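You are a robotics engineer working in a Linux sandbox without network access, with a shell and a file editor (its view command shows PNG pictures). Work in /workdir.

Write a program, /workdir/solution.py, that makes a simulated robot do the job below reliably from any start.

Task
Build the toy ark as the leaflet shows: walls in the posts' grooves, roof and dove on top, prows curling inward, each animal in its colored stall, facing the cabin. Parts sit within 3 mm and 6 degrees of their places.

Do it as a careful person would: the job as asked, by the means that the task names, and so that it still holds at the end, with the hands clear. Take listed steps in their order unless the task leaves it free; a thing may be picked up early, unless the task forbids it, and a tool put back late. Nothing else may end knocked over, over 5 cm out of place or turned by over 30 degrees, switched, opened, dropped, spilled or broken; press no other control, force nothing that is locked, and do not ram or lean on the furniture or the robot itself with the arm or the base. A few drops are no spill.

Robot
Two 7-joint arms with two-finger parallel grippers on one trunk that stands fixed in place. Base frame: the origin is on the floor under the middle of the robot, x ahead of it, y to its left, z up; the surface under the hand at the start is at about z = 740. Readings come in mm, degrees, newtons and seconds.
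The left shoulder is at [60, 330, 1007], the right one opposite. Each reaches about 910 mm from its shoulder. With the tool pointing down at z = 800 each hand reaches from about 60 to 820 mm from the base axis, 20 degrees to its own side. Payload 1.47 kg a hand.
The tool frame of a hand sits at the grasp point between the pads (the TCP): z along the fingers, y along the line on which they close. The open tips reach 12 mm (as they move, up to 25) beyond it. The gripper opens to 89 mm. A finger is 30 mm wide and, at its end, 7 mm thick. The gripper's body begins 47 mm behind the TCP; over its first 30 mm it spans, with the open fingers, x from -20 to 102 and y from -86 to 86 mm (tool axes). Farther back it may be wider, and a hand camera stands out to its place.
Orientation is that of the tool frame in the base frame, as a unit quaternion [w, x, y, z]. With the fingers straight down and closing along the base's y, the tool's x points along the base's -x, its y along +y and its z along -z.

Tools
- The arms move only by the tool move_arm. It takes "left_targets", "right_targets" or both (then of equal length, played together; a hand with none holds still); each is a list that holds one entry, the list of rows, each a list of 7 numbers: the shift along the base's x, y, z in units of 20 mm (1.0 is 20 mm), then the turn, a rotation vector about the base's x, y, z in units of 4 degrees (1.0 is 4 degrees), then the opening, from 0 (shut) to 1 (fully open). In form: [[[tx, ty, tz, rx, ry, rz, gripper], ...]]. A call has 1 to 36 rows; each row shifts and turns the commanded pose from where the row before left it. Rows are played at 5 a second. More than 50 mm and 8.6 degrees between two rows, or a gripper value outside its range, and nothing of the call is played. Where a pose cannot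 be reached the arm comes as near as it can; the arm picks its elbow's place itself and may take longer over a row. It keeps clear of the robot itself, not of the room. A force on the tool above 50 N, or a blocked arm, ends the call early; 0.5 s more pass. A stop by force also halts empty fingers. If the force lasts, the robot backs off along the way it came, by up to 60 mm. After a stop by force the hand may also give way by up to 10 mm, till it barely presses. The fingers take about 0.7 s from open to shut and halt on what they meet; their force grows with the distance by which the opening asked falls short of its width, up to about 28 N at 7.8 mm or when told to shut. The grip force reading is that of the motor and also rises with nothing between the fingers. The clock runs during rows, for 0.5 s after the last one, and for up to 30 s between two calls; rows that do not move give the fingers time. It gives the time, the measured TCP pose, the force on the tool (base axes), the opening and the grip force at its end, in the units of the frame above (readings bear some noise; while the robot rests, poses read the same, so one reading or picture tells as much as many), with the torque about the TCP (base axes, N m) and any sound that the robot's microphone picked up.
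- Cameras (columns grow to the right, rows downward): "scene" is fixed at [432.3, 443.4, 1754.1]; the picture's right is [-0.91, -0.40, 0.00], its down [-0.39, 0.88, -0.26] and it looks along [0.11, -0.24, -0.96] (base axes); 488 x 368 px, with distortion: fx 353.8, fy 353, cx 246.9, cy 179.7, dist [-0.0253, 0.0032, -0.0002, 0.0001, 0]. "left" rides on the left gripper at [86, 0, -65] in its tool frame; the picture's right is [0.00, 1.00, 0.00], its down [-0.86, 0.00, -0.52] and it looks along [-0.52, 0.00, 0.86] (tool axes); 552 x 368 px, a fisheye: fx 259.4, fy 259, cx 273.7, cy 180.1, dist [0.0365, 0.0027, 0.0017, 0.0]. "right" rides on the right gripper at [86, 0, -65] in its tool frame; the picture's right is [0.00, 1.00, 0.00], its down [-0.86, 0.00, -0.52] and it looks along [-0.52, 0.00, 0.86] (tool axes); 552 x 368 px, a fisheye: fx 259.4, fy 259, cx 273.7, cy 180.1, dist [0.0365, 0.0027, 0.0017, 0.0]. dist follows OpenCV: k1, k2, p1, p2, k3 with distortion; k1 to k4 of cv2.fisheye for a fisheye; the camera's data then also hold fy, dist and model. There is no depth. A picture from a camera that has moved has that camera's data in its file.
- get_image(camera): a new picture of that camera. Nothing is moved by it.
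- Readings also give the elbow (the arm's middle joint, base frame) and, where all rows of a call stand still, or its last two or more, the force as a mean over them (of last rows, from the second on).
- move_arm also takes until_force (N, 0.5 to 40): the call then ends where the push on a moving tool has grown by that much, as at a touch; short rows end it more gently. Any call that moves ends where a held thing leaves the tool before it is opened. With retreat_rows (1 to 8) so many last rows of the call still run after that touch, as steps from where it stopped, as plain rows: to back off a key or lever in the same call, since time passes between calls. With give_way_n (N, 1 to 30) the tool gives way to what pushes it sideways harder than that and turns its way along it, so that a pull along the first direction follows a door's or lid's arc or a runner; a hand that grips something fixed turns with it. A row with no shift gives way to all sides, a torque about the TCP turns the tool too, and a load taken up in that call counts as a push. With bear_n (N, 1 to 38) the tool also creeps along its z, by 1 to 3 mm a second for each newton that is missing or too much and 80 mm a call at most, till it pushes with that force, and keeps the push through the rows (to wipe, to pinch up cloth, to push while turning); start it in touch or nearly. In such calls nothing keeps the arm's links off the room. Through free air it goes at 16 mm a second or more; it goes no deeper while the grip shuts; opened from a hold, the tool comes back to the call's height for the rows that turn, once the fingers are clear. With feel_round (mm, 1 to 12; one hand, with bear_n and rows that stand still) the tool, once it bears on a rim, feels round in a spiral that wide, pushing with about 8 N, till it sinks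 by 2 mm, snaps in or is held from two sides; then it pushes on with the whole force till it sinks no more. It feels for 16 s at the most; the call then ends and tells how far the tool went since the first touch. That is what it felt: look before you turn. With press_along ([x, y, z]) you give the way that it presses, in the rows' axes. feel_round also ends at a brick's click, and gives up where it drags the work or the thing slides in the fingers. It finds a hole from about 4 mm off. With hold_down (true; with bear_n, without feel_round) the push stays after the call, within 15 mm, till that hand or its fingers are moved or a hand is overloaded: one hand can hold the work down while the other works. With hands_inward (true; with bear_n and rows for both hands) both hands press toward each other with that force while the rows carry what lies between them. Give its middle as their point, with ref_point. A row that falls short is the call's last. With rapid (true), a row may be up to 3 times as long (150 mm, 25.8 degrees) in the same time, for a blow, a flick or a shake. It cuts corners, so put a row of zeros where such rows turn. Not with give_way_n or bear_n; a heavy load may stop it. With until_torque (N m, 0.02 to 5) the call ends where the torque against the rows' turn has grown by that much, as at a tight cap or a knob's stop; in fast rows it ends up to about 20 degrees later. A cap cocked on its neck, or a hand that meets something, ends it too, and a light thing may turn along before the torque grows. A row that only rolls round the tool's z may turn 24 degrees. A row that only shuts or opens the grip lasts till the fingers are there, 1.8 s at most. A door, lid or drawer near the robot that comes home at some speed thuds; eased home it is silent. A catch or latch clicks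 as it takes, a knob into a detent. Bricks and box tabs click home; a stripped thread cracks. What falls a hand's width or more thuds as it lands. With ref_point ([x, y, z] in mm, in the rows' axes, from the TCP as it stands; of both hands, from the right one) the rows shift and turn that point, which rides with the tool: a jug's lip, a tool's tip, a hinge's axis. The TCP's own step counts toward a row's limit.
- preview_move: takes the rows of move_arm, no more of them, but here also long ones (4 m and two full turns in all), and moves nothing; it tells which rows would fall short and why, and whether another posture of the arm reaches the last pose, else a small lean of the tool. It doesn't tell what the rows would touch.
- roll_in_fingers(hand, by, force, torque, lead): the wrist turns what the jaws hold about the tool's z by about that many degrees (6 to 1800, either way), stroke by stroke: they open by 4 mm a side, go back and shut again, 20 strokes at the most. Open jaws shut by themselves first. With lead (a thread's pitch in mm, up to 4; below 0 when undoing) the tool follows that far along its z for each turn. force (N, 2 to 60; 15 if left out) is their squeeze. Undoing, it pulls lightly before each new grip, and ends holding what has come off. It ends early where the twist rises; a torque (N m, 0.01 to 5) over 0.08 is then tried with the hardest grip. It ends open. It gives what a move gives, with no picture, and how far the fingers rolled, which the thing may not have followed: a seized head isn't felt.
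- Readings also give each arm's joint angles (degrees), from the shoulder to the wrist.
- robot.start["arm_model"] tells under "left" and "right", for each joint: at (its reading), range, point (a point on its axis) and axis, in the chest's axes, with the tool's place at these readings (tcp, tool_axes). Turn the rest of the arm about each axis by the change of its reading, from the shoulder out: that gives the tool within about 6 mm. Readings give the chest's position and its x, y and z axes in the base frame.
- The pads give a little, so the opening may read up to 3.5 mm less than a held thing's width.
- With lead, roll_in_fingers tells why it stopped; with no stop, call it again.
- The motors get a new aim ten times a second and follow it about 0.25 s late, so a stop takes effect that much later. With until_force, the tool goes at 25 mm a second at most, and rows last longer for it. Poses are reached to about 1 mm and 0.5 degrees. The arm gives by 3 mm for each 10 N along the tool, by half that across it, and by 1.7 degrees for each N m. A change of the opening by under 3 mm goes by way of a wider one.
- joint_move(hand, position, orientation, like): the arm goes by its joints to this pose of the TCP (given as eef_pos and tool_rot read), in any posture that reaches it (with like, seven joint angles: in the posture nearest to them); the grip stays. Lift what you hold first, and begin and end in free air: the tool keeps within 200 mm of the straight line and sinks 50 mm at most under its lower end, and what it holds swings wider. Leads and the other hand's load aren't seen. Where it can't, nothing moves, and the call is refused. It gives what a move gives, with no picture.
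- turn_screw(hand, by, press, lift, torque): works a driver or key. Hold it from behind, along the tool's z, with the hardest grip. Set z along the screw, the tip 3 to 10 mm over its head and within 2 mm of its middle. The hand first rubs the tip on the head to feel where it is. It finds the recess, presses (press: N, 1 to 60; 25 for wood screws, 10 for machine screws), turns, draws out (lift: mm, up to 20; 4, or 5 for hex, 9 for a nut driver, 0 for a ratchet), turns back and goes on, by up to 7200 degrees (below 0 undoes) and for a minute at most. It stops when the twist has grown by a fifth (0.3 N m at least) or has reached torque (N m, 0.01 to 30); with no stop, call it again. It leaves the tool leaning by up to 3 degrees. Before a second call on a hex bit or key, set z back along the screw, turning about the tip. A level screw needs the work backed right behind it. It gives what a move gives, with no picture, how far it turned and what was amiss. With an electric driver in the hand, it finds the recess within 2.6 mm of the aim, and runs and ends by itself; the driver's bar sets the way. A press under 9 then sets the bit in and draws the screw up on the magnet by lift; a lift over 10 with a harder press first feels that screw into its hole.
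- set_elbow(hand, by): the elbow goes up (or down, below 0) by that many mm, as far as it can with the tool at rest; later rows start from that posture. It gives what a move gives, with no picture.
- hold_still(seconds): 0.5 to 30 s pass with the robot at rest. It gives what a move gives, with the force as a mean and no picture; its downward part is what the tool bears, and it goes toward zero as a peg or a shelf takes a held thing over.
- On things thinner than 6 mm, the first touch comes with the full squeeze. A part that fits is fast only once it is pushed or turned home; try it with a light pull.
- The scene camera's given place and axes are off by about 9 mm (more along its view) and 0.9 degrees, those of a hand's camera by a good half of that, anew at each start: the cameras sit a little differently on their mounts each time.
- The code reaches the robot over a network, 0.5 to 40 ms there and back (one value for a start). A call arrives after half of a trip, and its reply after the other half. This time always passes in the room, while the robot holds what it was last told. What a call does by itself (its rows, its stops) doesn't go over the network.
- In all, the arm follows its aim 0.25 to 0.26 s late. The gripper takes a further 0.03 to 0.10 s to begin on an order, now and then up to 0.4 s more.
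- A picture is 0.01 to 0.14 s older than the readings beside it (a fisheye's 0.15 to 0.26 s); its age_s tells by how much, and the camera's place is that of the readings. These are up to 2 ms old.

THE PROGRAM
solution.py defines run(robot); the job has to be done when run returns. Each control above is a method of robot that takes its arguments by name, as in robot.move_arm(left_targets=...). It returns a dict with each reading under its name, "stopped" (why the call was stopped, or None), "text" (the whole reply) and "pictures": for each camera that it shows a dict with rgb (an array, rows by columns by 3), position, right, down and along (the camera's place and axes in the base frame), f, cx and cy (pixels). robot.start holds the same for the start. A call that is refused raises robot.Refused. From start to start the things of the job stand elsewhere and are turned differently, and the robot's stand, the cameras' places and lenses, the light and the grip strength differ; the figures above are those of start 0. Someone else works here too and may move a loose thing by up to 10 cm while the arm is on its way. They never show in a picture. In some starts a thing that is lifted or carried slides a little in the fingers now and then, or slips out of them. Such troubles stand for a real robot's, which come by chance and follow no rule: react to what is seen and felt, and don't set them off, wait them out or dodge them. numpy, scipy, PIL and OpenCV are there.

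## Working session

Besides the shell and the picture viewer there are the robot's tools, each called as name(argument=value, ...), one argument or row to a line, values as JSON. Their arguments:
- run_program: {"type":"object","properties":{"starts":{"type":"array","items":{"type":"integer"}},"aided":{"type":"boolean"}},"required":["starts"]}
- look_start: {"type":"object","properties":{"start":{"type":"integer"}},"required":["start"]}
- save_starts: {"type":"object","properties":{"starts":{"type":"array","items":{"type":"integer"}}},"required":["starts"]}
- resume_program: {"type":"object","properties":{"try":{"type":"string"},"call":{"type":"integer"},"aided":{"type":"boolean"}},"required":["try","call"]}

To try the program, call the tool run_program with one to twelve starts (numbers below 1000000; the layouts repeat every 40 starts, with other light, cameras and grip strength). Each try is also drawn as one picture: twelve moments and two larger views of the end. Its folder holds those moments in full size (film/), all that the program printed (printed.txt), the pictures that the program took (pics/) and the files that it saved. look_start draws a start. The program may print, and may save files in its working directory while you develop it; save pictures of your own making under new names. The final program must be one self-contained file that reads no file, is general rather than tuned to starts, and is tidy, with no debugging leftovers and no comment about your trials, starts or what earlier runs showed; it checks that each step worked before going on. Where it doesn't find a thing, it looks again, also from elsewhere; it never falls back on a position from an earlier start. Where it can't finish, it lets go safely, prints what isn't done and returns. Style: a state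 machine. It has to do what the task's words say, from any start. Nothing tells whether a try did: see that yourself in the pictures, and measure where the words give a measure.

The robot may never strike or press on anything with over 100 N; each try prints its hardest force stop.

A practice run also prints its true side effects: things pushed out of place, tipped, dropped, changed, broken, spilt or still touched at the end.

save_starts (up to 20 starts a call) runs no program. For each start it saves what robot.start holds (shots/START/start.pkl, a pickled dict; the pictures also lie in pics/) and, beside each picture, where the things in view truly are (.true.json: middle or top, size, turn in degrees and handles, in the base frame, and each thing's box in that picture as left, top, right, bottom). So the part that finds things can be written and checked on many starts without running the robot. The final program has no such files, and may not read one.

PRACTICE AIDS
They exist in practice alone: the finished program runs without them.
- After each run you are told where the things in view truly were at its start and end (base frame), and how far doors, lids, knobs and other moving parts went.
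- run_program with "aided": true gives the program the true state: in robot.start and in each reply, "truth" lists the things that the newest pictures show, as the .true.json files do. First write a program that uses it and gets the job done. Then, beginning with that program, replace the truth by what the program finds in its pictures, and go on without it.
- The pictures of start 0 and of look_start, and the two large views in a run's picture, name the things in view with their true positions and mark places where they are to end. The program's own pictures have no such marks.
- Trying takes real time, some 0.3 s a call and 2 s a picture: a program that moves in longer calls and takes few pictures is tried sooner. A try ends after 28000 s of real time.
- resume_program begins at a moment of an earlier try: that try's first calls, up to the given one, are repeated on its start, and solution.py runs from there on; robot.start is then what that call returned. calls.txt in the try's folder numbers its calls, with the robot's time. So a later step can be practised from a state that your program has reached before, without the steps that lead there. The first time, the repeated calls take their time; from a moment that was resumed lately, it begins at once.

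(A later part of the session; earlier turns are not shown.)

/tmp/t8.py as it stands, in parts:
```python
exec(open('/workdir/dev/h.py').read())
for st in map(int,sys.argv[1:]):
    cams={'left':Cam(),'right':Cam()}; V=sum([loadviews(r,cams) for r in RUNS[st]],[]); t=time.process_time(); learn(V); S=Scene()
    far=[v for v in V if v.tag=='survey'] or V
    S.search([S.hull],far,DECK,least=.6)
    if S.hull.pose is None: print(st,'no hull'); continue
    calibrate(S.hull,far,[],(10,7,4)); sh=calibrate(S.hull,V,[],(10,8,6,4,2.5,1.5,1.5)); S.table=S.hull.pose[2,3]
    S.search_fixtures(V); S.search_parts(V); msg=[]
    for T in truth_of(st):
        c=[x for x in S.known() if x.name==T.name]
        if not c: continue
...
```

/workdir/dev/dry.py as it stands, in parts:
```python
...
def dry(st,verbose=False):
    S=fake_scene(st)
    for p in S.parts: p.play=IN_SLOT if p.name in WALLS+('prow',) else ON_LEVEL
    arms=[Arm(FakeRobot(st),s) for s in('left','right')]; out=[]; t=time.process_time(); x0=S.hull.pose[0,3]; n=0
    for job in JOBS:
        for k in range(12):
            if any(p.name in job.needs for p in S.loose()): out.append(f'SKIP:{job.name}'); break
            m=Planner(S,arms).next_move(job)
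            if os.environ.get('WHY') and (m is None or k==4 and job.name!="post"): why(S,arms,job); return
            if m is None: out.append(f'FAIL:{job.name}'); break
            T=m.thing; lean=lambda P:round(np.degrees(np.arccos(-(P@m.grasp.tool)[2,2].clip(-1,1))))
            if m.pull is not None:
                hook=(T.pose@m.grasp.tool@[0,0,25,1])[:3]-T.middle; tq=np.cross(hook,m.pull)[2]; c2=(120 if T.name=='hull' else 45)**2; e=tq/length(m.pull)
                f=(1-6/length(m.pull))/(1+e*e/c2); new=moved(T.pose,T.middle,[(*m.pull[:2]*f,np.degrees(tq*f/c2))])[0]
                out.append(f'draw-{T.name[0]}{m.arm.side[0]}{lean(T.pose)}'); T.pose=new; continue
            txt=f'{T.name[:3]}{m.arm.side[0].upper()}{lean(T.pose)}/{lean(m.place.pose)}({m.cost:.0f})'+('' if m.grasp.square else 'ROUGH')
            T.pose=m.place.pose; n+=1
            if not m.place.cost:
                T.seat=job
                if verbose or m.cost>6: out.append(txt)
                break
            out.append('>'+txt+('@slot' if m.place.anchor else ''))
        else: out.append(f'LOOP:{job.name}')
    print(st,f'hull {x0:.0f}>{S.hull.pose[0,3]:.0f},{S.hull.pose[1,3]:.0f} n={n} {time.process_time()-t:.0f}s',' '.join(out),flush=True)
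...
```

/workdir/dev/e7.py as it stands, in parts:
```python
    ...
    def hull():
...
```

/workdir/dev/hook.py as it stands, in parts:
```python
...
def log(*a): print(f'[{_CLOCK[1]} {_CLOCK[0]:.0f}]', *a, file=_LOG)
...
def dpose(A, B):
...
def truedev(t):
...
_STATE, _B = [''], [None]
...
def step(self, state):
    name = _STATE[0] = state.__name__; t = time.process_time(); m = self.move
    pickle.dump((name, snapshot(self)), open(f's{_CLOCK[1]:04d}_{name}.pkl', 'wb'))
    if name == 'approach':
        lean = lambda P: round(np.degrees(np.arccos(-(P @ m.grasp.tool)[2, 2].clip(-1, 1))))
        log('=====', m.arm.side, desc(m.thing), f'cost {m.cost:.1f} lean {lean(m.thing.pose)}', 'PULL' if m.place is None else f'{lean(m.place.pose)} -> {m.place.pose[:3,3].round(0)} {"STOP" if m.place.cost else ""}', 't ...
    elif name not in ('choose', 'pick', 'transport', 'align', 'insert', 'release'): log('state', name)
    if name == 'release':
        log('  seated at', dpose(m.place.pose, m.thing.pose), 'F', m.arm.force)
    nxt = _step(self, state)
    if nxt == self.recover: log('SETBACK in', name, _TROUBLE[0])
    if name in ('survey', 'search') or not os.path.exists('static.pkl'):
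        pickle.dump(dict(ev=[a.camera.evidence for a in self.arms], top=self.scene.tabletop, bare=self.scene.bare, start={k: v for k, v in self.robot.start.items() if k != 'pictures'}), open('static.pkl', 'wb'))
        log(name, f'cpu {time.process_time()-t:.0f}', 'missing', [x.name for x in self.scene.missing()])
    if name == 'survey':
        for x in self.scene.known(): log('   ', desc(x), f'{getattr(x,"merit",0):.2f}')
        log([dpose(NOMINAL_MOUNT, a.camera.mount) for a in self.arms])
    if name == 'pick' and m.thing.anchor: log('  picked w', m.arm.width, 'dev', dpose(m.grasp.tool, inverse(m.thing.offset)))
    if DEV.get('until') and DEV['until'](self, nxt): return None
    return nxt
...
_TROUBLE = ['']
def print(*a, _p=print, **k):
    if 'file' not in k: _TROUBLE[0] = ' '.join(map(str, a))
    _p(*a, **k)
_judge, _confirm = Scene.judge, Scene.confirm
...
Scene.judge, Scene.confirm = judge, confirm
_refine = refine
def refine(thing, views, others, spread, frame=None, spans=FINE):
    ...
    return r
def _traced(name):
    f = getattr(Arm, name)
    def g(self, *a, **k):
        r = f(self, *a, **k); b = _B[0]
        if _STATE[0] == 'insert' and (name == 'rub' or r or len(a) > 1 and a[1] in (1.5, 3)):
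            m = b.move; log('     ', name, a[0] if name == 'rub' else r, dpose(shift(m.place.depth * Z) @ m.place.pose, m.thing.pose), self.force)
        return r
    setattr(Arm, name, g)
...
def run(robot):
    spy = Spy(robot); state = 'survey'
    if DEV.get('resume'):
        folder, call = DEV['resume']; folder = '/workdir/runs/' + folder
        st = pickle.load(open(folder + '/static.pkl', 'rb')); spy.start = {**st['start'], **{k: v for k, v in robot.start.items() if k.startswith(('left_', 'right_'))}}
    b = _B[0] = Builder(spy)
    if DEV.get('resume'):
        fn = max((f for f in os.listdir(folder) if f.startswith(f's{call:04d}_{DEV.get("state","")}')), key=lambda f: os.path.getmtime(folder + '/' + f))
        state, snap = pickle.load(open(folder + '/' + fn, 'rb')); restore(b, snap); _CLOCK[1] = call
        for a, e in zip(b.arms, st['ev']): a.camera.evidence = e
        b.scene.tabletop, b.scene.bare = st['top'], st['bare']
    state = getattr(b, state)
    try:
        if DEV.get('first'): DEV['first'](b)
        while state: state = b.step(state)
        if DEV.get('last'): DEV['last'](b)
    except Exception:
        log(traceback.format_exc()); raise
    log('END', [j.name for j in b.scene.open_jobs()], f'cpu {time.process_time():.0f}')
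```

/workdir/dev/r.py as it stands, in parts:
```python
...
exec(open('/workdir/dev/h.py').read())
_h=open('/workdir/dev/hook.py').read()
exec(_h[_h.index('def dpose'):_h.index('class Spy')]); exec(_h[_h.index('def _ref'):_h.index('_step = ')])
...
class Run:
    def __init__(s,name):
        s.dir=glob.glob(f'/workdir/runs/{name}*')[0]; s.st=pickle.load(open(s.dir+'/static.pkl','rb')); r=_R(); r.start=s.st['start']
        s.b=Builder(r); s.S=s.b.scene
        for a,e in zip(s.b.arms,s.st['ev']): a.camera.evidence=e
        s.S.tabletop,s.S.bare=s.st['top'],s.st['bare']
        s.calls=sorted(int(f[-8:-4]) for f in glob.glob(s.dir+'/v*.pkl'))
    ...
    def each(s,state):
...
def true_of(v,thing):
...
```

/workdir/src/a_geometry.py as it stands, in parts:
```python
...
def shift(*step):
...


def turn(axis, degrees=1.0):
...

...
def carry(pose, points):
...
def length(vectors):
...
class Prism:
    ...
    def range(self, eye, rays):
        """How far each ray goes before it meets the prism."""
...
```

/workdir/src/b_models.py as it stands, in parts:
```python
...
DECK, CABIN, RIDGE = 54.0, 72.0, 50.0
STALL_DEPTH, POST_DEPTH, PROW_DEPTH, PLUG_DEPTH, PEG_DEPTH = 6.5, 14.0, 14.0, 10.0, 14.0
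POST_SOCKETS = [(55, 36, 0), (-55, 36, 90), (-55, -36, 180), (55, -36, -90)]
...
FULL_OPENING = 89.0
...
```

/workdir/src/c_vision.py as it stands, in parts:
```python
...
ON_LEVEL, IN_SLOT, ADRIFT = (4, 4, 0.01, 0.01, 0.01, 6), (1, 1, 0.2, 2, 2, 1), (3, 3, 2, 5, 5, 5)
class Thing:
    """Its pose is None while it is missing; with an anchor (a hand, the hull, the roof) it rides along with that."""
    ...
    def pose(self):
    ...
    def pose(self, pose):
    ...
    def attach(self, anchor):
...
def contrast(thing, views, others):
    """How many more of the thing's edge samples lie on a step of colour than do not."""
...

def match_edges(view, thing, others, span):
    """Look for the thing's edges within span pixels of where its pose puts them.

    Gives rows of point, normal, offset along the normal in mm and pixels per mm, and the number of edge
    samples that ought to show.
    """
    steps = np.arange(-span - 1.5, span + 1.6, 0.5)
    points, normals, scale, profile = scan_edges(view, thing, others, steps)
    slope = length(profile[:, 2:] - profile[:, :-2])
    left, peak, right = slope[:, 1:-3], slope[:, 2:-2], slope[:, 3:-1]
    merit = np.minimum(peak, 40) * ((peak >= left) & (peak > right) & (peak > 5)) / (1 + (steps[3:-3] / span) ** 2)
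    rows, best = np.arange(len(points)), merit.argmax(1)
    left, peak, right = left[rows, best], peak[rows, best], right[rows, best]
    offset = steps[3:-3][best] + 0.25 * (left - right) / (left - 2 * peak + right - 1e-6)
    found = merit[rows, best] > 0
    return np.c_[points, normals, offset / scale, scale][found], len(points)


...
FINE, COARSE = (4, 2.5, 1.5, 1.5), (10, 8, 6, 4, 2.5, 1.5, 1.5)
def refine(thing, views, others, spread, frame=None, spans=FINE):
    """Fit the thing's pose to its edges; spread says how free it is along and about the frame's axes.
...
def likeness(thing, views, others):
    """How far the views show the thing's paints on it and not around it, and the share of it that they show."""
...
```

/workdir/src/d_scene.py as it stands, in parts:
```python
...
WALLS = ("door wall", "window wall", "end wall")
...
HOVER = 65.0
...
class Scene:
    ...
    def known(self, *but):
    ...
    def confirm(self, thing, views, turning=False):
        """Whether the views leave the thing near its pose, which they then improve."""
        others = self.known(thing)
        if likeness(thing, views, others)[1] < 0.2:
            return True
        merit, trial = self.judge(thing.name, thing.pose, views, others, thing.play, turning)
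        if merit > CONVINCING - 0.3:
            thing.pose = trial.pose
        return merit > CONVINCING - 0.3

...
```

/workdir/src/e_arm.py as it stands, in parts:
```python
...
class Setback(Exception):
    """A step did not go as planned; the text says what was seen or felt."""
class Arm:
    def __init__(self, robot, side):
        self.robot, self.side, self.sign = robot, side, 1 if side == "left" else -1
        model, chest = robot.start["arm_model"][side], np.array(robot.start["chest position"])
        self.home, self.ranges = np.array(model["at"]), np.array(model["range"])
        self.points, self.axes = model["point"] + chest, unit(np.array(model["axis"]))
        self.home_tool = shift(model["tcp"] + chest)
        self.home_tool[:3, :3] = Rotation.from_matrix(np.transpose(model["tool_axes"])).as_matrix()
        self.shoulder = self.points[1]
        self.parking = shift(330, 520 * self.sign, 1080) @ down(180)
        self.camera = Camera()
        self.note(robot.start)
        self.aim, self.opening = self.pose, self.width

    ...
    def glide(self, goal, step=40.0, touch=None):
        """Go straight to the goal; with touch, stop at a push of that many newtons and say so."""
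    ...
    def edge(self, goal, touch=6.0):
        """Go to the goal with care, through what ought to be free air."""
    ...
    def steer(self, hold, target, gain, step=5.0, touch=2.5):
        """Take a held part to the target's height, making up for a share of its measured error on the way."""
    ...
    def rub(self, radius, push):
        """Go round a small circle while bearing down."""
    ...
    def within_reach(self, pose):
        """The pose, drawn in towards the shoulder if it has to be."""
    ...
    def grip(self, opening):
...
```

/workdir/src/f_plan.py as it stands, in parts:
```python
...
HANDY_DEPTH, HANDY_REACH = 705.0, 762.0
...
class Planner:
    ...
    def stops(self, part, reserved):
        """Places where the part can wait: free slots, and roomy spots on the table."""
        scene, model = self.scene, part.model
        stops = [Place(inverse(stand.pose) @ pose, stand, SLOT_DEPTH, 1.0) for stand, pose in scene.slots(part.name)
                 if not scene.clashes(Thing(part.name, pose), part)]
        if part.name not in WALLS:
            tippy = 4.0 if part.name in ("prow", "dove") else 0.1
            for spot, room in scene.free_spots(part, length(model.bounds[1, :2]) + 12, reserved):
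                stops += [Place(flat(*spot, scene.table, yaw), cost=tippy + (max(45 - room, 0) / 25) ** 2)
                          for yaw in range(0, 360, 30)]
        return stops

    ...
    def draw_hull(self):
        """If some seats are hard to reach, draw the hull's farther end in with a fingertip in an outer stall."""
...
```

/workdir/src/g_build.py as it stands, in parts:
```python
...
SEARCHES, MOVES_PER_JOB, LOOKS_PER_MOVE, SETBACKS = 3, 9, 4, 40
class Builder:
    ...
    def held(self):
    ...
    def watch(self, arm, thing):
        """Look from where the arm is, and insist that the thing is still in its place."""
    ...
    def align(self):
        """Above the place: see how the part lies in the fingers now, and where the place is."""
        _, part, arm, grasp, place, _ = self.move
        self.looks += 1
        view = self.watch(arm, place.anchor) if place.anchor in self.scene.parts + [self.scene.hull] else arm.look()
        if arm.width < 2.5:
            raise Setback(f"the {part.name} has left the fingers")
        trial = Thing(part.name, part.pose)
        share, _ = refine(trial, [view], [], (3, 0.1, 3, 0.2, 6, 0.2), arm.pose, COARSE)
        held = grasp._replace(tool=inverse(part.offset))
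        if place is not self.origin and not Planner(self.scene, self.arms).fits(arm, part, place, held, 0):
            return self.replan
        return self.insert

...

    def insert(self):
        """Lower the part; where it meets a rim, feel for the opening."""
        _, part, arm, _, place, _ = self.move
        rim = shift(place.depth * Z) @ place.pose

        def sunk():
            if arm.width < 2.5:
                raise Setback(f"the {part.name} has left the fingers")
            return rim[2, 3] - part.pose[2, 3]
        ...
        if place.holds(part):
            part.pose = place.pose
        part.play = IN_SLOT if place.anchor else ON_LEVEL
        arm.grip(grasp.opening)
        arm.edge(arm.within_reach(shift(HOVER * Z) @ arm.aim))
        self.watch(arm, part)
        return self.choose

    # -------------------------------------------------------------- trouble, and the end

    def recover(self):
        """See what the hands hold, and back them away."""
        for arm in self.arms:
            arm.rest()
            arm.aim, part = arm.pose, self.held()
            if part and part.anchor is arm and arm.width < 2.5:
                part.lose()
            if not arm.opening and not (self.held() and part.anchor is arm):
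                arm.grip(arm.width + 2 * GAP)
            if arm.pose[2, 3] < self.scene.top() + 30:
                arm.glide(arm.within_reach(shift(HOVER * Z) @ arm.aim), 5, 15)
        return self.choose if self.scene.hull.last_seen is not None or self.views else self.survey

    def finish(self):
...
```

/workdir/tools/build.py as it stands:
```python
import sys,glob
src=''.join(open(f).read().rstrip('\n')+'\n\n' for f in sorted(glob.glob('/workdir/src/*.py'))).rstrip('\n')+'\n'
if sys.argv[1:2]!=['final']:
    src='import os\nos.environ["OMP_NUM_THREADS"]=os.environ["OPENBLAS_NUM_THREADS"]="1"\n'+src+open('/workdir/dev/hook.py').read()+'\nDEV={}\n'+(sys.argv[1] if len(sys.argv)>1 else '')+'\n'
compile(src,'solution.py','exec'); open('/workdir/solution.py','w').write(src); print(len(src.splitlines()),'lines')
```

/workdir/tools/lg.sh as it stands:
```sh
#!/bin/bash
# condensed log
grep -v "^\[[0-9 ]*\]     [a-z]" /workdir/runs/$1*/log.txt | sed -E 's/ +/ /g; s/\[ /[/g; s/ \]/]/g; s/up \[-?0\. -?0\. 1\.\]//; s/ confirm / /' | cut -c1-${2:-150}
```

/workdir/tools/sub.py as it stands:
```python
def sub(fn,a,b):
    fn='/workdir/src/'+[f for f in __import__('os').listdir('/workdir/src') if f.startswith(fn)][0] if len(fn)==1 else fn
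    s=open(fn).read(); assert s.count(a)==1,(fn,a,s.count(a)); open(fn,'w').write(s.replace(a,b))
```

```bash
cd /workdir && sed -i "s#s.dir=glob.glob(f'/workdir/runs/{name}\*')\[0\]#s.dir=f'/workdir/runs/{name}'#" dev/r.py && sed -i 's#runs/\$1\*/log.txt#runs/$1/log.txt#' tools/lg.sh && tools/lg.sh 022_start9 150 | sed -n '/^\[887 /,/^\[927 /p'; cat > /tmp/s2.py <<'E'
exec(open('/workdir/dev/r.py').read())
for name in sys.argv[1:]:
    R=Run(name)
    for v in R.each('align'):
        S=R.S; H=S.hull; others=S.known(H); lk,share=likeness(H,[v],others)
        if share>0.22: continue
        tr=true_of(v,H); pl=R.b.move.place
        if pl.anchor is not H: continue
        out=[]
        for spread in (ON_LEVEL,(3,3,.01,.01,.01,1),):
            T=Thing('hull',H.pose); sh,cnt=refine(T,[v],others,spread,spans=COARSE)
            out.append(f'{sh:.2f} {cnt} d {dpose(H.pose,T.pose)[[0,1,5]]} seat {(T.pose@pl.offset-pl.pose)[:2,3]}')
        print(name,v.call,R.b.held().name,'share %.2f lk %.2f'%(share,lk),*out)
E
python /tmp/s2.py 022_start9 022_start26
```

```text
[887 1438] release giraffe True 1.66 [-0.34 0.44 0. -0.38 0.4 -0.2] TRUE [42.4 1.5 -0.3] yaw -0 tilt 0
[887 1438] ===== right lion [488.4 91.4 739.8] yaw 161.2  cost 1.3 lean 0 0 -> [714. -98. 787.] tool [-6. -0. 42.]
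[893 1452] approach lion True 1.76 [1.08 -0.38 0. -0. 0. 0.13] 
[897 1460] picked w 14.1 dev [1.2 0. -0.71 0. -0.13 0.]
[902 1467] align hull True 1.73 [-0.14 -0.59 0. -0. -0. 0.03] TRUE [0.4 0.4 0.2] yaw -1 tilt 0
[902 1467] inhand 0.80 92 [-0.62 0.03 -0.91 -0.03 0.99 -0.] px 1.4 
[905 1473] glide True [0.3 0.42 3.73 0.08 -0.11 0.14] [-0.2 0.4 0.1]
[906 1474] glide True [-0.2 1.24 2.29 0.08 0.21 0.14] [0.5 0.5 -1.4]
[907 1477] rub 1.0 [0.66 1.11 1.09 -0.16 0.14 0.06] [1.3 1.3 2.7]
[908 1479] rub 1.6 [-0.48 1.26 1.31 0.08 0.05 0.14] [0. 0.4 2.4]
[909 1482] rub 2.2 [0.49 1.56 0.41 -0. -0.03 0.14] [0.7 1.7 1.9]
[912 1484] glide True [0.23 -0.58 4.51 0.08 0.05 0.14] [0.2 0.2 -0.1]
[913 1486] glide True [0.34 -0.4 4.4 -0.08 0.06 0.14] [0. 0.3 0.1]
[914 1488] rub 1.0 [-0.13 -0.32 1.08 0. 0.3 0.14] [-2.5 -0.1 2.8]
[915 1490] rub 1.6 [1.33 -0.2 -2.76 -0.17 -0.19 0.14] [1.1 1.8 1.9]
[916 1492] glide True [1.29 -0.28 -2.75 -0.25 -0.26 -0.02] [-0.5 1.6 0.9]
[917 1494] rub 0.6 [1.44 -0.52 -2.94 -0.17 -0.35 -0.02] [-2.8 -0.7 6.]
[918 1495] glide True [1.26 -0.51 -3.02 -0.18 -0.51 -0.02] [-0.4 0.9 1.2]
[919 1498] rub 0.6 [0.83 -0.78 -3.24 -0.01 -0.35 -0.02] [-1.6 1.2 5.4]
[920 1499] glide True [0.68 -0.41 -3.15 0.07 -0.27 -0.02] [0.2 1. -0.3]
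[921 1501] rub 0.6 [0.67 -1.03 -3.43 -0.09 -0.43 -0.02] [-0.9 0.1 4.2]
[922 1502] glide True [0.41 -0.71 -3.71 -0.1 -0.59 -0.02] [0.1 1.1 0.]
[923 1505] rub 0.6 [0.38 -0.89 -3.73 -0.09 -0.43 0.14] [-2.1 0.1 5.2]
[923 1505] seated at [0.38 -0.89 2.77 -0.09 -0.43 0.14] F [-2.1 0.1 5.2]
[927 1510] release lion True 1.59 [-0.13 -1.19 0.01 0.13 0.1 -0.04] 
022_start9 826 elephant share 0.16 lk 0.64 0.91 80 d [-0.63 -0.63  0.07] seat [-0.53  0.58] 0.93 80 d [-0.64 -0.64  0.07] seat [-0.54  0.59]
022_start9 1053 sheep share 0.20 lk 0.83 0.83 127 d [-0.1   0.49  0.42] seat [-0.57 -0.08] 0.85 127 d [-0.09  0.46  0.4 ] seat [-0.55 -0.08]
022_start9 1080 prow share 0.17 lk 0.84 0.90 105 d [ 0.4   1.08 -0.05] seat [ 0.93 -0.36] 0.89 105 d [ 0.39  1.05 -0.04] seat [ 0.94 -0.36]
022_start9 1107 prow share 0.04 lk 0.25 0.67 42 d [ 0.02  1.63 -0.03] seat [1.73 0.05] 0.67 42 d [ 0.03  1.54 -0.05] seat [1.71 0.04]
022_start9 1139 prow share 0.14 lk 0.85 0.93 94 d [-0.76  0.95 -0.08] seat [1.17 0.81] 0.92 95 d [-0.75  0.98 -0.07] seat [1.16 0.79]
022_start9 1172 prow share 0.14 lk 0.88 0.90 96 d [-0.01  0.79 -0.14] seat [1.24 0.06] 0.89 96 d [-0.01  0.8  -0.14] seat [1.24 0.06]
022_start9 1206 prow share 0.14 lk 0.89 0.89 95 d [ 0.97  0.63 -0.16] seat [ 1.18 -0.92] 0.91 95 d [ 0.99  0.72 -0.12] seat [ 1.15 -0.94]
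022_start9 1237 prow share 0.14 lk 0.89 0.87 91 d [0.63 0.09 0.11] seat [-0.24 -0.64] 0.87 90 d [0.64 0.   0.09] seat [-0.27 -0.66]
022_start9 1269 prow share 0.14 lk 0.91 0.88 95 d [0.44 0.28 0.01] seat [ 0.27 -0.43] 0.87 95 d [0.43 0.3  0.02] seat [ 0.25 -0.42]
022_start9 1302 prow share 0.14 lk 0.84 0.92 88 d [ 0.69  0.92 -0.28] seat [ 1.84 -0.62] 0.91 88 d [ 0.66  0.96 -0.28] seat [ 1.86 -0.59]
022_start9 1335 prow share 0.14 lk 0.86 0.96 95 d [ 1.26  0.28 -0.33] seat [ 1.38 -1.21] 0.96 95 d [ 1.26  0.28 -0.33] seat [ 1.37 -1.2 ]
022_start9 1367 prow share 0.14 lk 0.83 0.89 92 d [ 0.85 -0.57  0.42] seat [-1.86 -0.93] 0.87 92 d [ 0.84 -0.59  0.41] seat [-1.85 -0.92]
022_start26 360 giraffe share 0.20 lk 0.85 0.92 92 d [-0.02  0.71  0.34] seat [-0.13  0.12] 0.93 92 d [-0.06  0.66  0.31] seat [-0.14  0.07]
022_start26 482 sheep share 0.19 lk 0.69 0.86 132 d [-0.02  0.21  0.37] seat [0.72 0.04] 0.87 132 d [-0.02  0.22  0.37] seat [0.71 0.05]
022_start26 507 prow share 0.06 lk 0.81 0.91 54 d [-0.02  0.27 -0.11] seat [ 0.08 -0.03] 0.91 54 d [ 0.02  0.22 -0.08] seat [0.05 0.01]
022_start26 533 prow share 0.12 lk 0.96 0.87 89 d [-0.01 -0.09 -0.02] seat [ 0.03 -0.01] 0.88 90 d [-0.02 -0.01  0.01] seat [ 0.04 -0.03]
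022_start26 580 roof share 0.15 lk 0.70 0.94 66 d [ 0.25 -0.39  0.52] seat [0.41 0.21] 0.97 66 d [ 0.19 -0.53  0.42] seat [0.55 0.13]
```

```bash
cd /workdir && python - <<'E'
import sys; sys.path.insert(0,'tools')
from sub import sub
sub('b','= 6.5, 14.0, 14.0, 10.0, 14.0','= 6.5, 14.0, 14.0, 8.0, 14.0')
sub('e','self.aim, self.opening = self.pose, self.width','self.aim, self.opening = self.pose, min(self.width, FULL_OPENING)')
sub('d','if likeness(thing, views, others)[1] < 0.2:','if likeness(thing, views, others)[1] < min(0.2, (35 / thing.model.radius) ** 2):')
sub('c','''def match_edges(''','''def slippage(part, view):
    """How far above or below its supposed pose a held part shows, if clearly so."""
    heights = np.arange(-16, 16.1, 0.5)
    scores = np.array([contrast(Thing(part.name, shift(height * Z) @ part.pose), [view], []) for height in heights])
    height = heights[np.argmax(scores - 8 * (np.abs(heights) > 1.5))]
    return height if abs(height) > 1.5 else 0.0


def match_edges(''')
sub('g','''        trial = Thing(part.name, part.pose)
        share, _ = refine(trial, [view], [], (3, 0.1, 3, 0.2, 6, 0.2), arm.pose, COARSE)
''','''        if part.name not in WALLS:
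            part.pose = shift(slippage(part, view) * Z) @ part.pose
''')
s=open('src/g_build.py').read()
a=s.index('    def insert(self):'); b=s.index('    # -------------------------------------------------------------- trouble')
s=s[:a]+'''    def sunk(self):
        """How far the held part's foot is below the rim of its place."""
        _, part, arm, _, place, _ = self.move
        if arm.width < 2.5:
            raise Setback(f"the {part.name} has left the fingers")
        return place.pose[2, 3] + place.depth - part.pose[2, 3]

    def insert(self):
        """Lower the part; where it meets the rim, feel for the opening."""
        _, part, arm, _, place, _ = self.move
        rim, wall = shift(place.depth * Z) @ place.pose, part.name in WALLS
        for attempt in range(8 if wall else 2):
            miss = 0.3 * np.sqrt(attempt * self.looks) * turn(Z, 137.5 * attempt + 90 * self.looks)[:3, 0]
            touched = any(arm.steer(part.offset, shift(miss + height * Z) @ rim, gain)
                          for height, gain in ((12, 1), (5, 1), (2.5, 0.5))[bool(attempt):])
            touched = touched or arm.glide(shift(-7 * Z) @ arm.aim, 1.5, 2.5)
            if self.sunk() < -20:
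                raise Setback(f"the {part.name} met something above its place")
            if self.sunk() < -1.5:
                part.pose = shift(self.sunk() * Z) @ part.pose
            for radius in () if wall or not place.depth else (1.0, 1.6, 2.2):
                if self.sunk() < 2.5:
                    arm.rub(radius, 2.5)
            if self.sunk() > min(2.5, place.depth - 2.5):
                return self.release if touched and not place.depth else self.press
            arm.glide(shift(6 * Z) @ arm.aim)
        return self.withdraw

    def press(self):
        """Take the part down till it bears; if that is short of its seat, ease it on."""
        _, part, arm, _, place, _ = self.move
        for radius in (0.6, 1.2, 0):
            if not arm.glide(shift(min(self.sunk() - place.depth - 2, -2) * Z) @ arm.aim, 3, 2.5):
                arm.glide(shift(-14 * Z) @ arm.aim, 2, 2.5)
            if self.sunk() > place.depth - 1.3:
                break
            if radius:
                arm.rub(radius, 5)
        short = self.sunk() < place.depth - 2.8 and part.name not in WALLS
        return self.withdraw if short and self.looks < 2 else self.release

    def withdraw(self):
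        _, _, arm, _, place, _ = self.move
        arm.glide(shift((place.rise - place.depth + self.sunk()) * Z) @ arm.aim)
        return self.align if self.looks < LOOKS_PER_MOVE else self.replan

    def release(self):
        """Let go, rise, and see that the part stays in its place."""
        _, part, arm, grasp, place, _ = self.move
        part.attach(None)
        part.pose, part.play = place.pose, IN_SLOT if place.anchor else ON_LEVEL
        arm.grip(grasp.opening)
        arm.edge(arm.within_reach(shift(HOVER * Z) @ arm.aim))
        self.watch(arm, part)
        return self.choose

'''+s[b:]
open('src/g_build.py','w').write(s)
sub('g','''        return self.choose if self.scene.hull.last_seen is not None or self.views else self.survey
''','''        if self.views:
            return self.choose
        self.searches += 1
        return self.survey if self.searches < SEARCHES else self.finish
''')
s=open('dev/dry.py').read()
s=s.replace("T.seat=job","T.job=job; T.attach(m.place.anchor)")
open('dev/dry.py','w').write(s)
s=open('dev/hook.py').read()
s=s.replace("'align', 'insert', 'release'): log","'align', 'insert', 'press', 'release'): log").replace("_STATE[0] == 'insert' and (name == 'rub' or r or len(a) > 1 and a[1] in (1.5, 3))","_STATE[0] in ('insert', 'press') and (name == 'rub' or r or len(a) > 1 and a[1] in (1.5, 2, 3))")
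s=s.replace('''    if 'file' not in k: _TROUBLE[0] = ' '.join(map(str, a))
    _p(*a, **k)''','''    if 'file' in k: return _p(*a, **k)
    _TROUBLE[0] = ' '.join(map(str, a))
    if _STATE[0] == 'finish': _p(*a, **k)''')
a=s.index('_refine = refine'); b=s.index('def _traced')
s=s[:a]+'''_slippage = slippage
def slippage(part, view):
    r = _slippage(part, view); log('  slippage', r, truedev(part)); return r
'''+s[b:]
s=s.replace("f'cpu {time.process_time():.0f}')","f'cpu {time.process_time():.0f}', 'MB', __import__('resource').getrusage(0).ru_maxrss // 1000, 'setbacks', b.setbacks)")
open('dev/hook.py','w').write(s)
E
(timeout 550 python dev/dry.py 6 8 23 24 25 27 28 > /tmp/d1.txt 2>&1 &) ; timeout 550 python dev/dry.py 29 31 33 34 36 37 38 39 > /tmp/d2.txt 2>&1; sleep 5; cat /tmp/d1.txt /tmp/d2.txt
```

```text
6 hull 664>664,149 n=21 45s >girL24/24(3) rooR36/36(6)
8 hull 717>699,-4 n=24 48s draw-hl14 >eleL0/0(1) draw-hr14 >lioR12/12(2) draw-hl14 >girL36/36(7) >proR0/0(11) draw-rr15
23 hull 681>681,-28 n=20 36s 
24 hull 716>695,-37 n=17 37s draw-hr14 draw-hl14 draw-hr14 FAIL:window wall proR45/45(8) SKIP:roof SKIP:dove
25 hull 707>696,-33 n=21 36s >eleL0/0(1) draw-hl14 draw-hr14 winL45/45(7) proR45/45(8)
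27 hull 688>688,2 n=20 32s proR45/45(9)
28 hull 676>676,-6 n=20 33s 
29 hull 690>690,71 n=20 41s rooR36/36(6)
31 hull 716>697,14 n=23 36s >girL0/0(1) draw-hl14 draw-hr14 >sheR24/24(3) girR24/24(7) >proR12/12(11)@slot
33 hull 704>699,44 n=20 34s draw-hr14 proL45/45(9)
34 hull 673>673,45 n=21 37s >sheR24/24(2) proL45/45(8)
36 hull 703>692,-38 n=23 36s draw-hr14 draw-hl14 >sheR0/0(1) >girL0/0(8) >lioR0/0(7) proR45/45(6)
37 hull 692>692,16 n=21 36s >proR0/0(10)@slot
38 hull 678>678,44 n=20 34s proL45/45(8)
39 hull 666>666,-55 n=23 38s >girR24/24(3) >sheL24/24(3) >sheR12/12(7)
```

```bash
cd /workdir && WHY=1 timeout 550 python dev/dry.py 24 2>&1 | cut -c1-260
```

```text
WHY window wall hull [694.56 -37.   740.  ] yaw -92.9 up [0. 0. 1.]
window wall [675. 322. 746.] yaw 0.0 up [0. 0. 1.] pick [118   0] [ 0. inf] seat [ 2 28] [3.2  1.32] both [2 0] [6.81  inf]
     0 6.8 [664.59 322.   817.09] [ 0.71  0.   -0.71] [[0.0, 29.0, 0.0, 106.0, -175.0, 1.0, 175.0], [2.0, 19.0, 0.0, 132.0, 5.0, -16.0, -3.0]] [False False]
     0 6.8 [731.03 -28.39 865.09] [-0.04 -0.71 -0.71] [[17.0, 63.0, 0.0, 48.0, 49.0, 65.0, -96.0], [16.0, 59.0, 0.0, 40.0, 46.0, 74.0, -87.0]] [ True  True]
     0 7.1 [664.59 322.   817.09] [ 0.71  0.   -0.71] [[1.0, 30.0, 0.0, 131.0, 2.0, -26.0, 179.0], [2.0, 19.0, 0.0, 132.0, 5.0, -16.0, 177.0]] [False False]
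     0 7.1 [731.03 -28.39 865.09] [-0.04 -0.71 -0.71] [[17.0, 63.0, 0.0, 48.0, 49.0, 65.0, 84.0], [16.0, 59.0, 0.0, 40.0, 46.0, 74.0, 93.0]] [ True  True]
window wall [675. 322. 746.] yaw 0.0 up [0. 0. 1.] pick [118   0] [ 0. inf] seat [ 2 28] [3.2  1.32] both [0 0] [inf inf]
```

View /workdir/view/a.png

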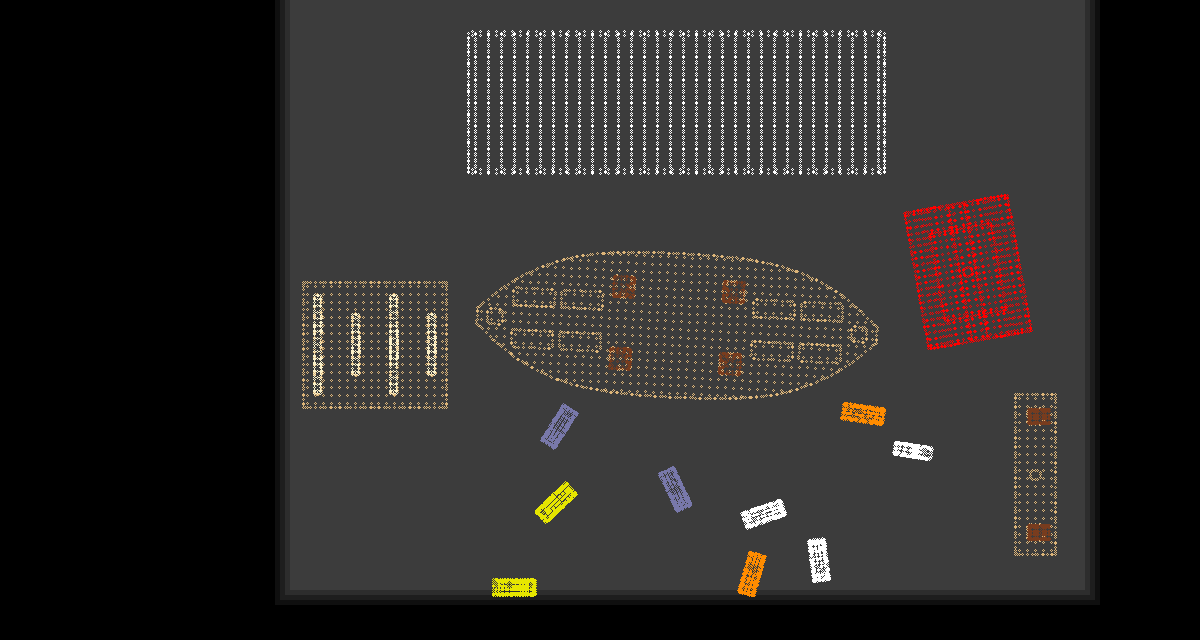

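```bash
cd /workdir && python - <<'E'
import sys; sys.path.insert(0,'tools')
from sub import sub
sub('f','def draw_hull(self):','def draw_hull(self, margin=0):')
sub('f','''        end_walls = carry(hull.pose, [(55, 0, 0), (-55, 0, 0)])
        excess = max(hull.pose[0, 3] + slant - HANDY_DEPTH, length((end_walls - shoulder)[:, :2]).max() - HANDY_REACH)
        if excess < 0:''','''        cabin = carry(hull.pose, [(55, 0, 0), (-55, 0, 0), (0, 43, 0), (0, -43, 0)])
        excess = max(hull.pose[0, 3] + slant - HANDY_DEPTH, length((cabin - shoulder)[:, :2]).max() - HANDY_REACH)
        if excess < -margin:''')
sub('f','if job.name == "roof" else self.draw_hull()) or','if job.name == "roof" else self.draw_hull(20 if job.name in WALLS else 0)) or')
E
(timeout 550 python dev/dry.py 24 25 36 39 > /tmp/d1.txt 2>&1 &) ; timeout 550 python dev/dry.py 8 31 23 33 > /tmp/d2.txt 2>&1; sleep 5; cat /tmp/d1.txt /tmp/d2.txt
```

```text
24 hull 716>682,-37 n=21 44s >eleR0/0(1) draw-hr14 draw-hl14 draw-hr14 draw-hl14
25 hull 707>687,-33 n=21 35s >eleL0/0(1) draw-hl14 draw-hr14 draw-hl14
36 hull 703>679,-38 n=21 29s draw-hr14 draw-hl14 draw-hr14 draw-hl14 >sheR0/0(1)
39 hull 666>666,-55 n=23 32s >girR24/24(3) >sheL24/24(3) >sheR12/12(7)
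8 hull 717>699,-4 n=24 45s draw-hl14 >eleL0/0(1) draw-hr14 >lioR12/12(2) draw-hl14 >girL36/36(7) >proR0/0(11) draw-rr15
31 hull 716>697,14 n=23 30s >girL0/0(1) draw-hl14 draw-hr14 >sheR24/24(3) girR24/24(7) >proR12/12(11)@slot
23 hull 681>681,-28 n=20 34s 
33 hull 704>699,44 n=20 28s draw-hr14 proL45/45(9)
```

```bash
cd /workdir && cat >> /tmp/t8.py <<'E'
import resource; print('MB',resource.getrusage(0).ru_maxrss//1000)
E
python /tmp/t8.py 0; python tools/build.py "DEV['until']=lambda b,n: _CLOCK[0]>1650"; python -m pyflakes solution.py 2>&1 | head; df -h /workdir | tail -1; du -sh runs
```

```text
0 0.94 32 missing [] [] hul0.76 lea0.39 doo1.00 win1.09
MB 205
1847 lines
python3.13: No module named pyflakes
/dev/vda        252G  2.9G   79G   4% /
1.4G	runs
```

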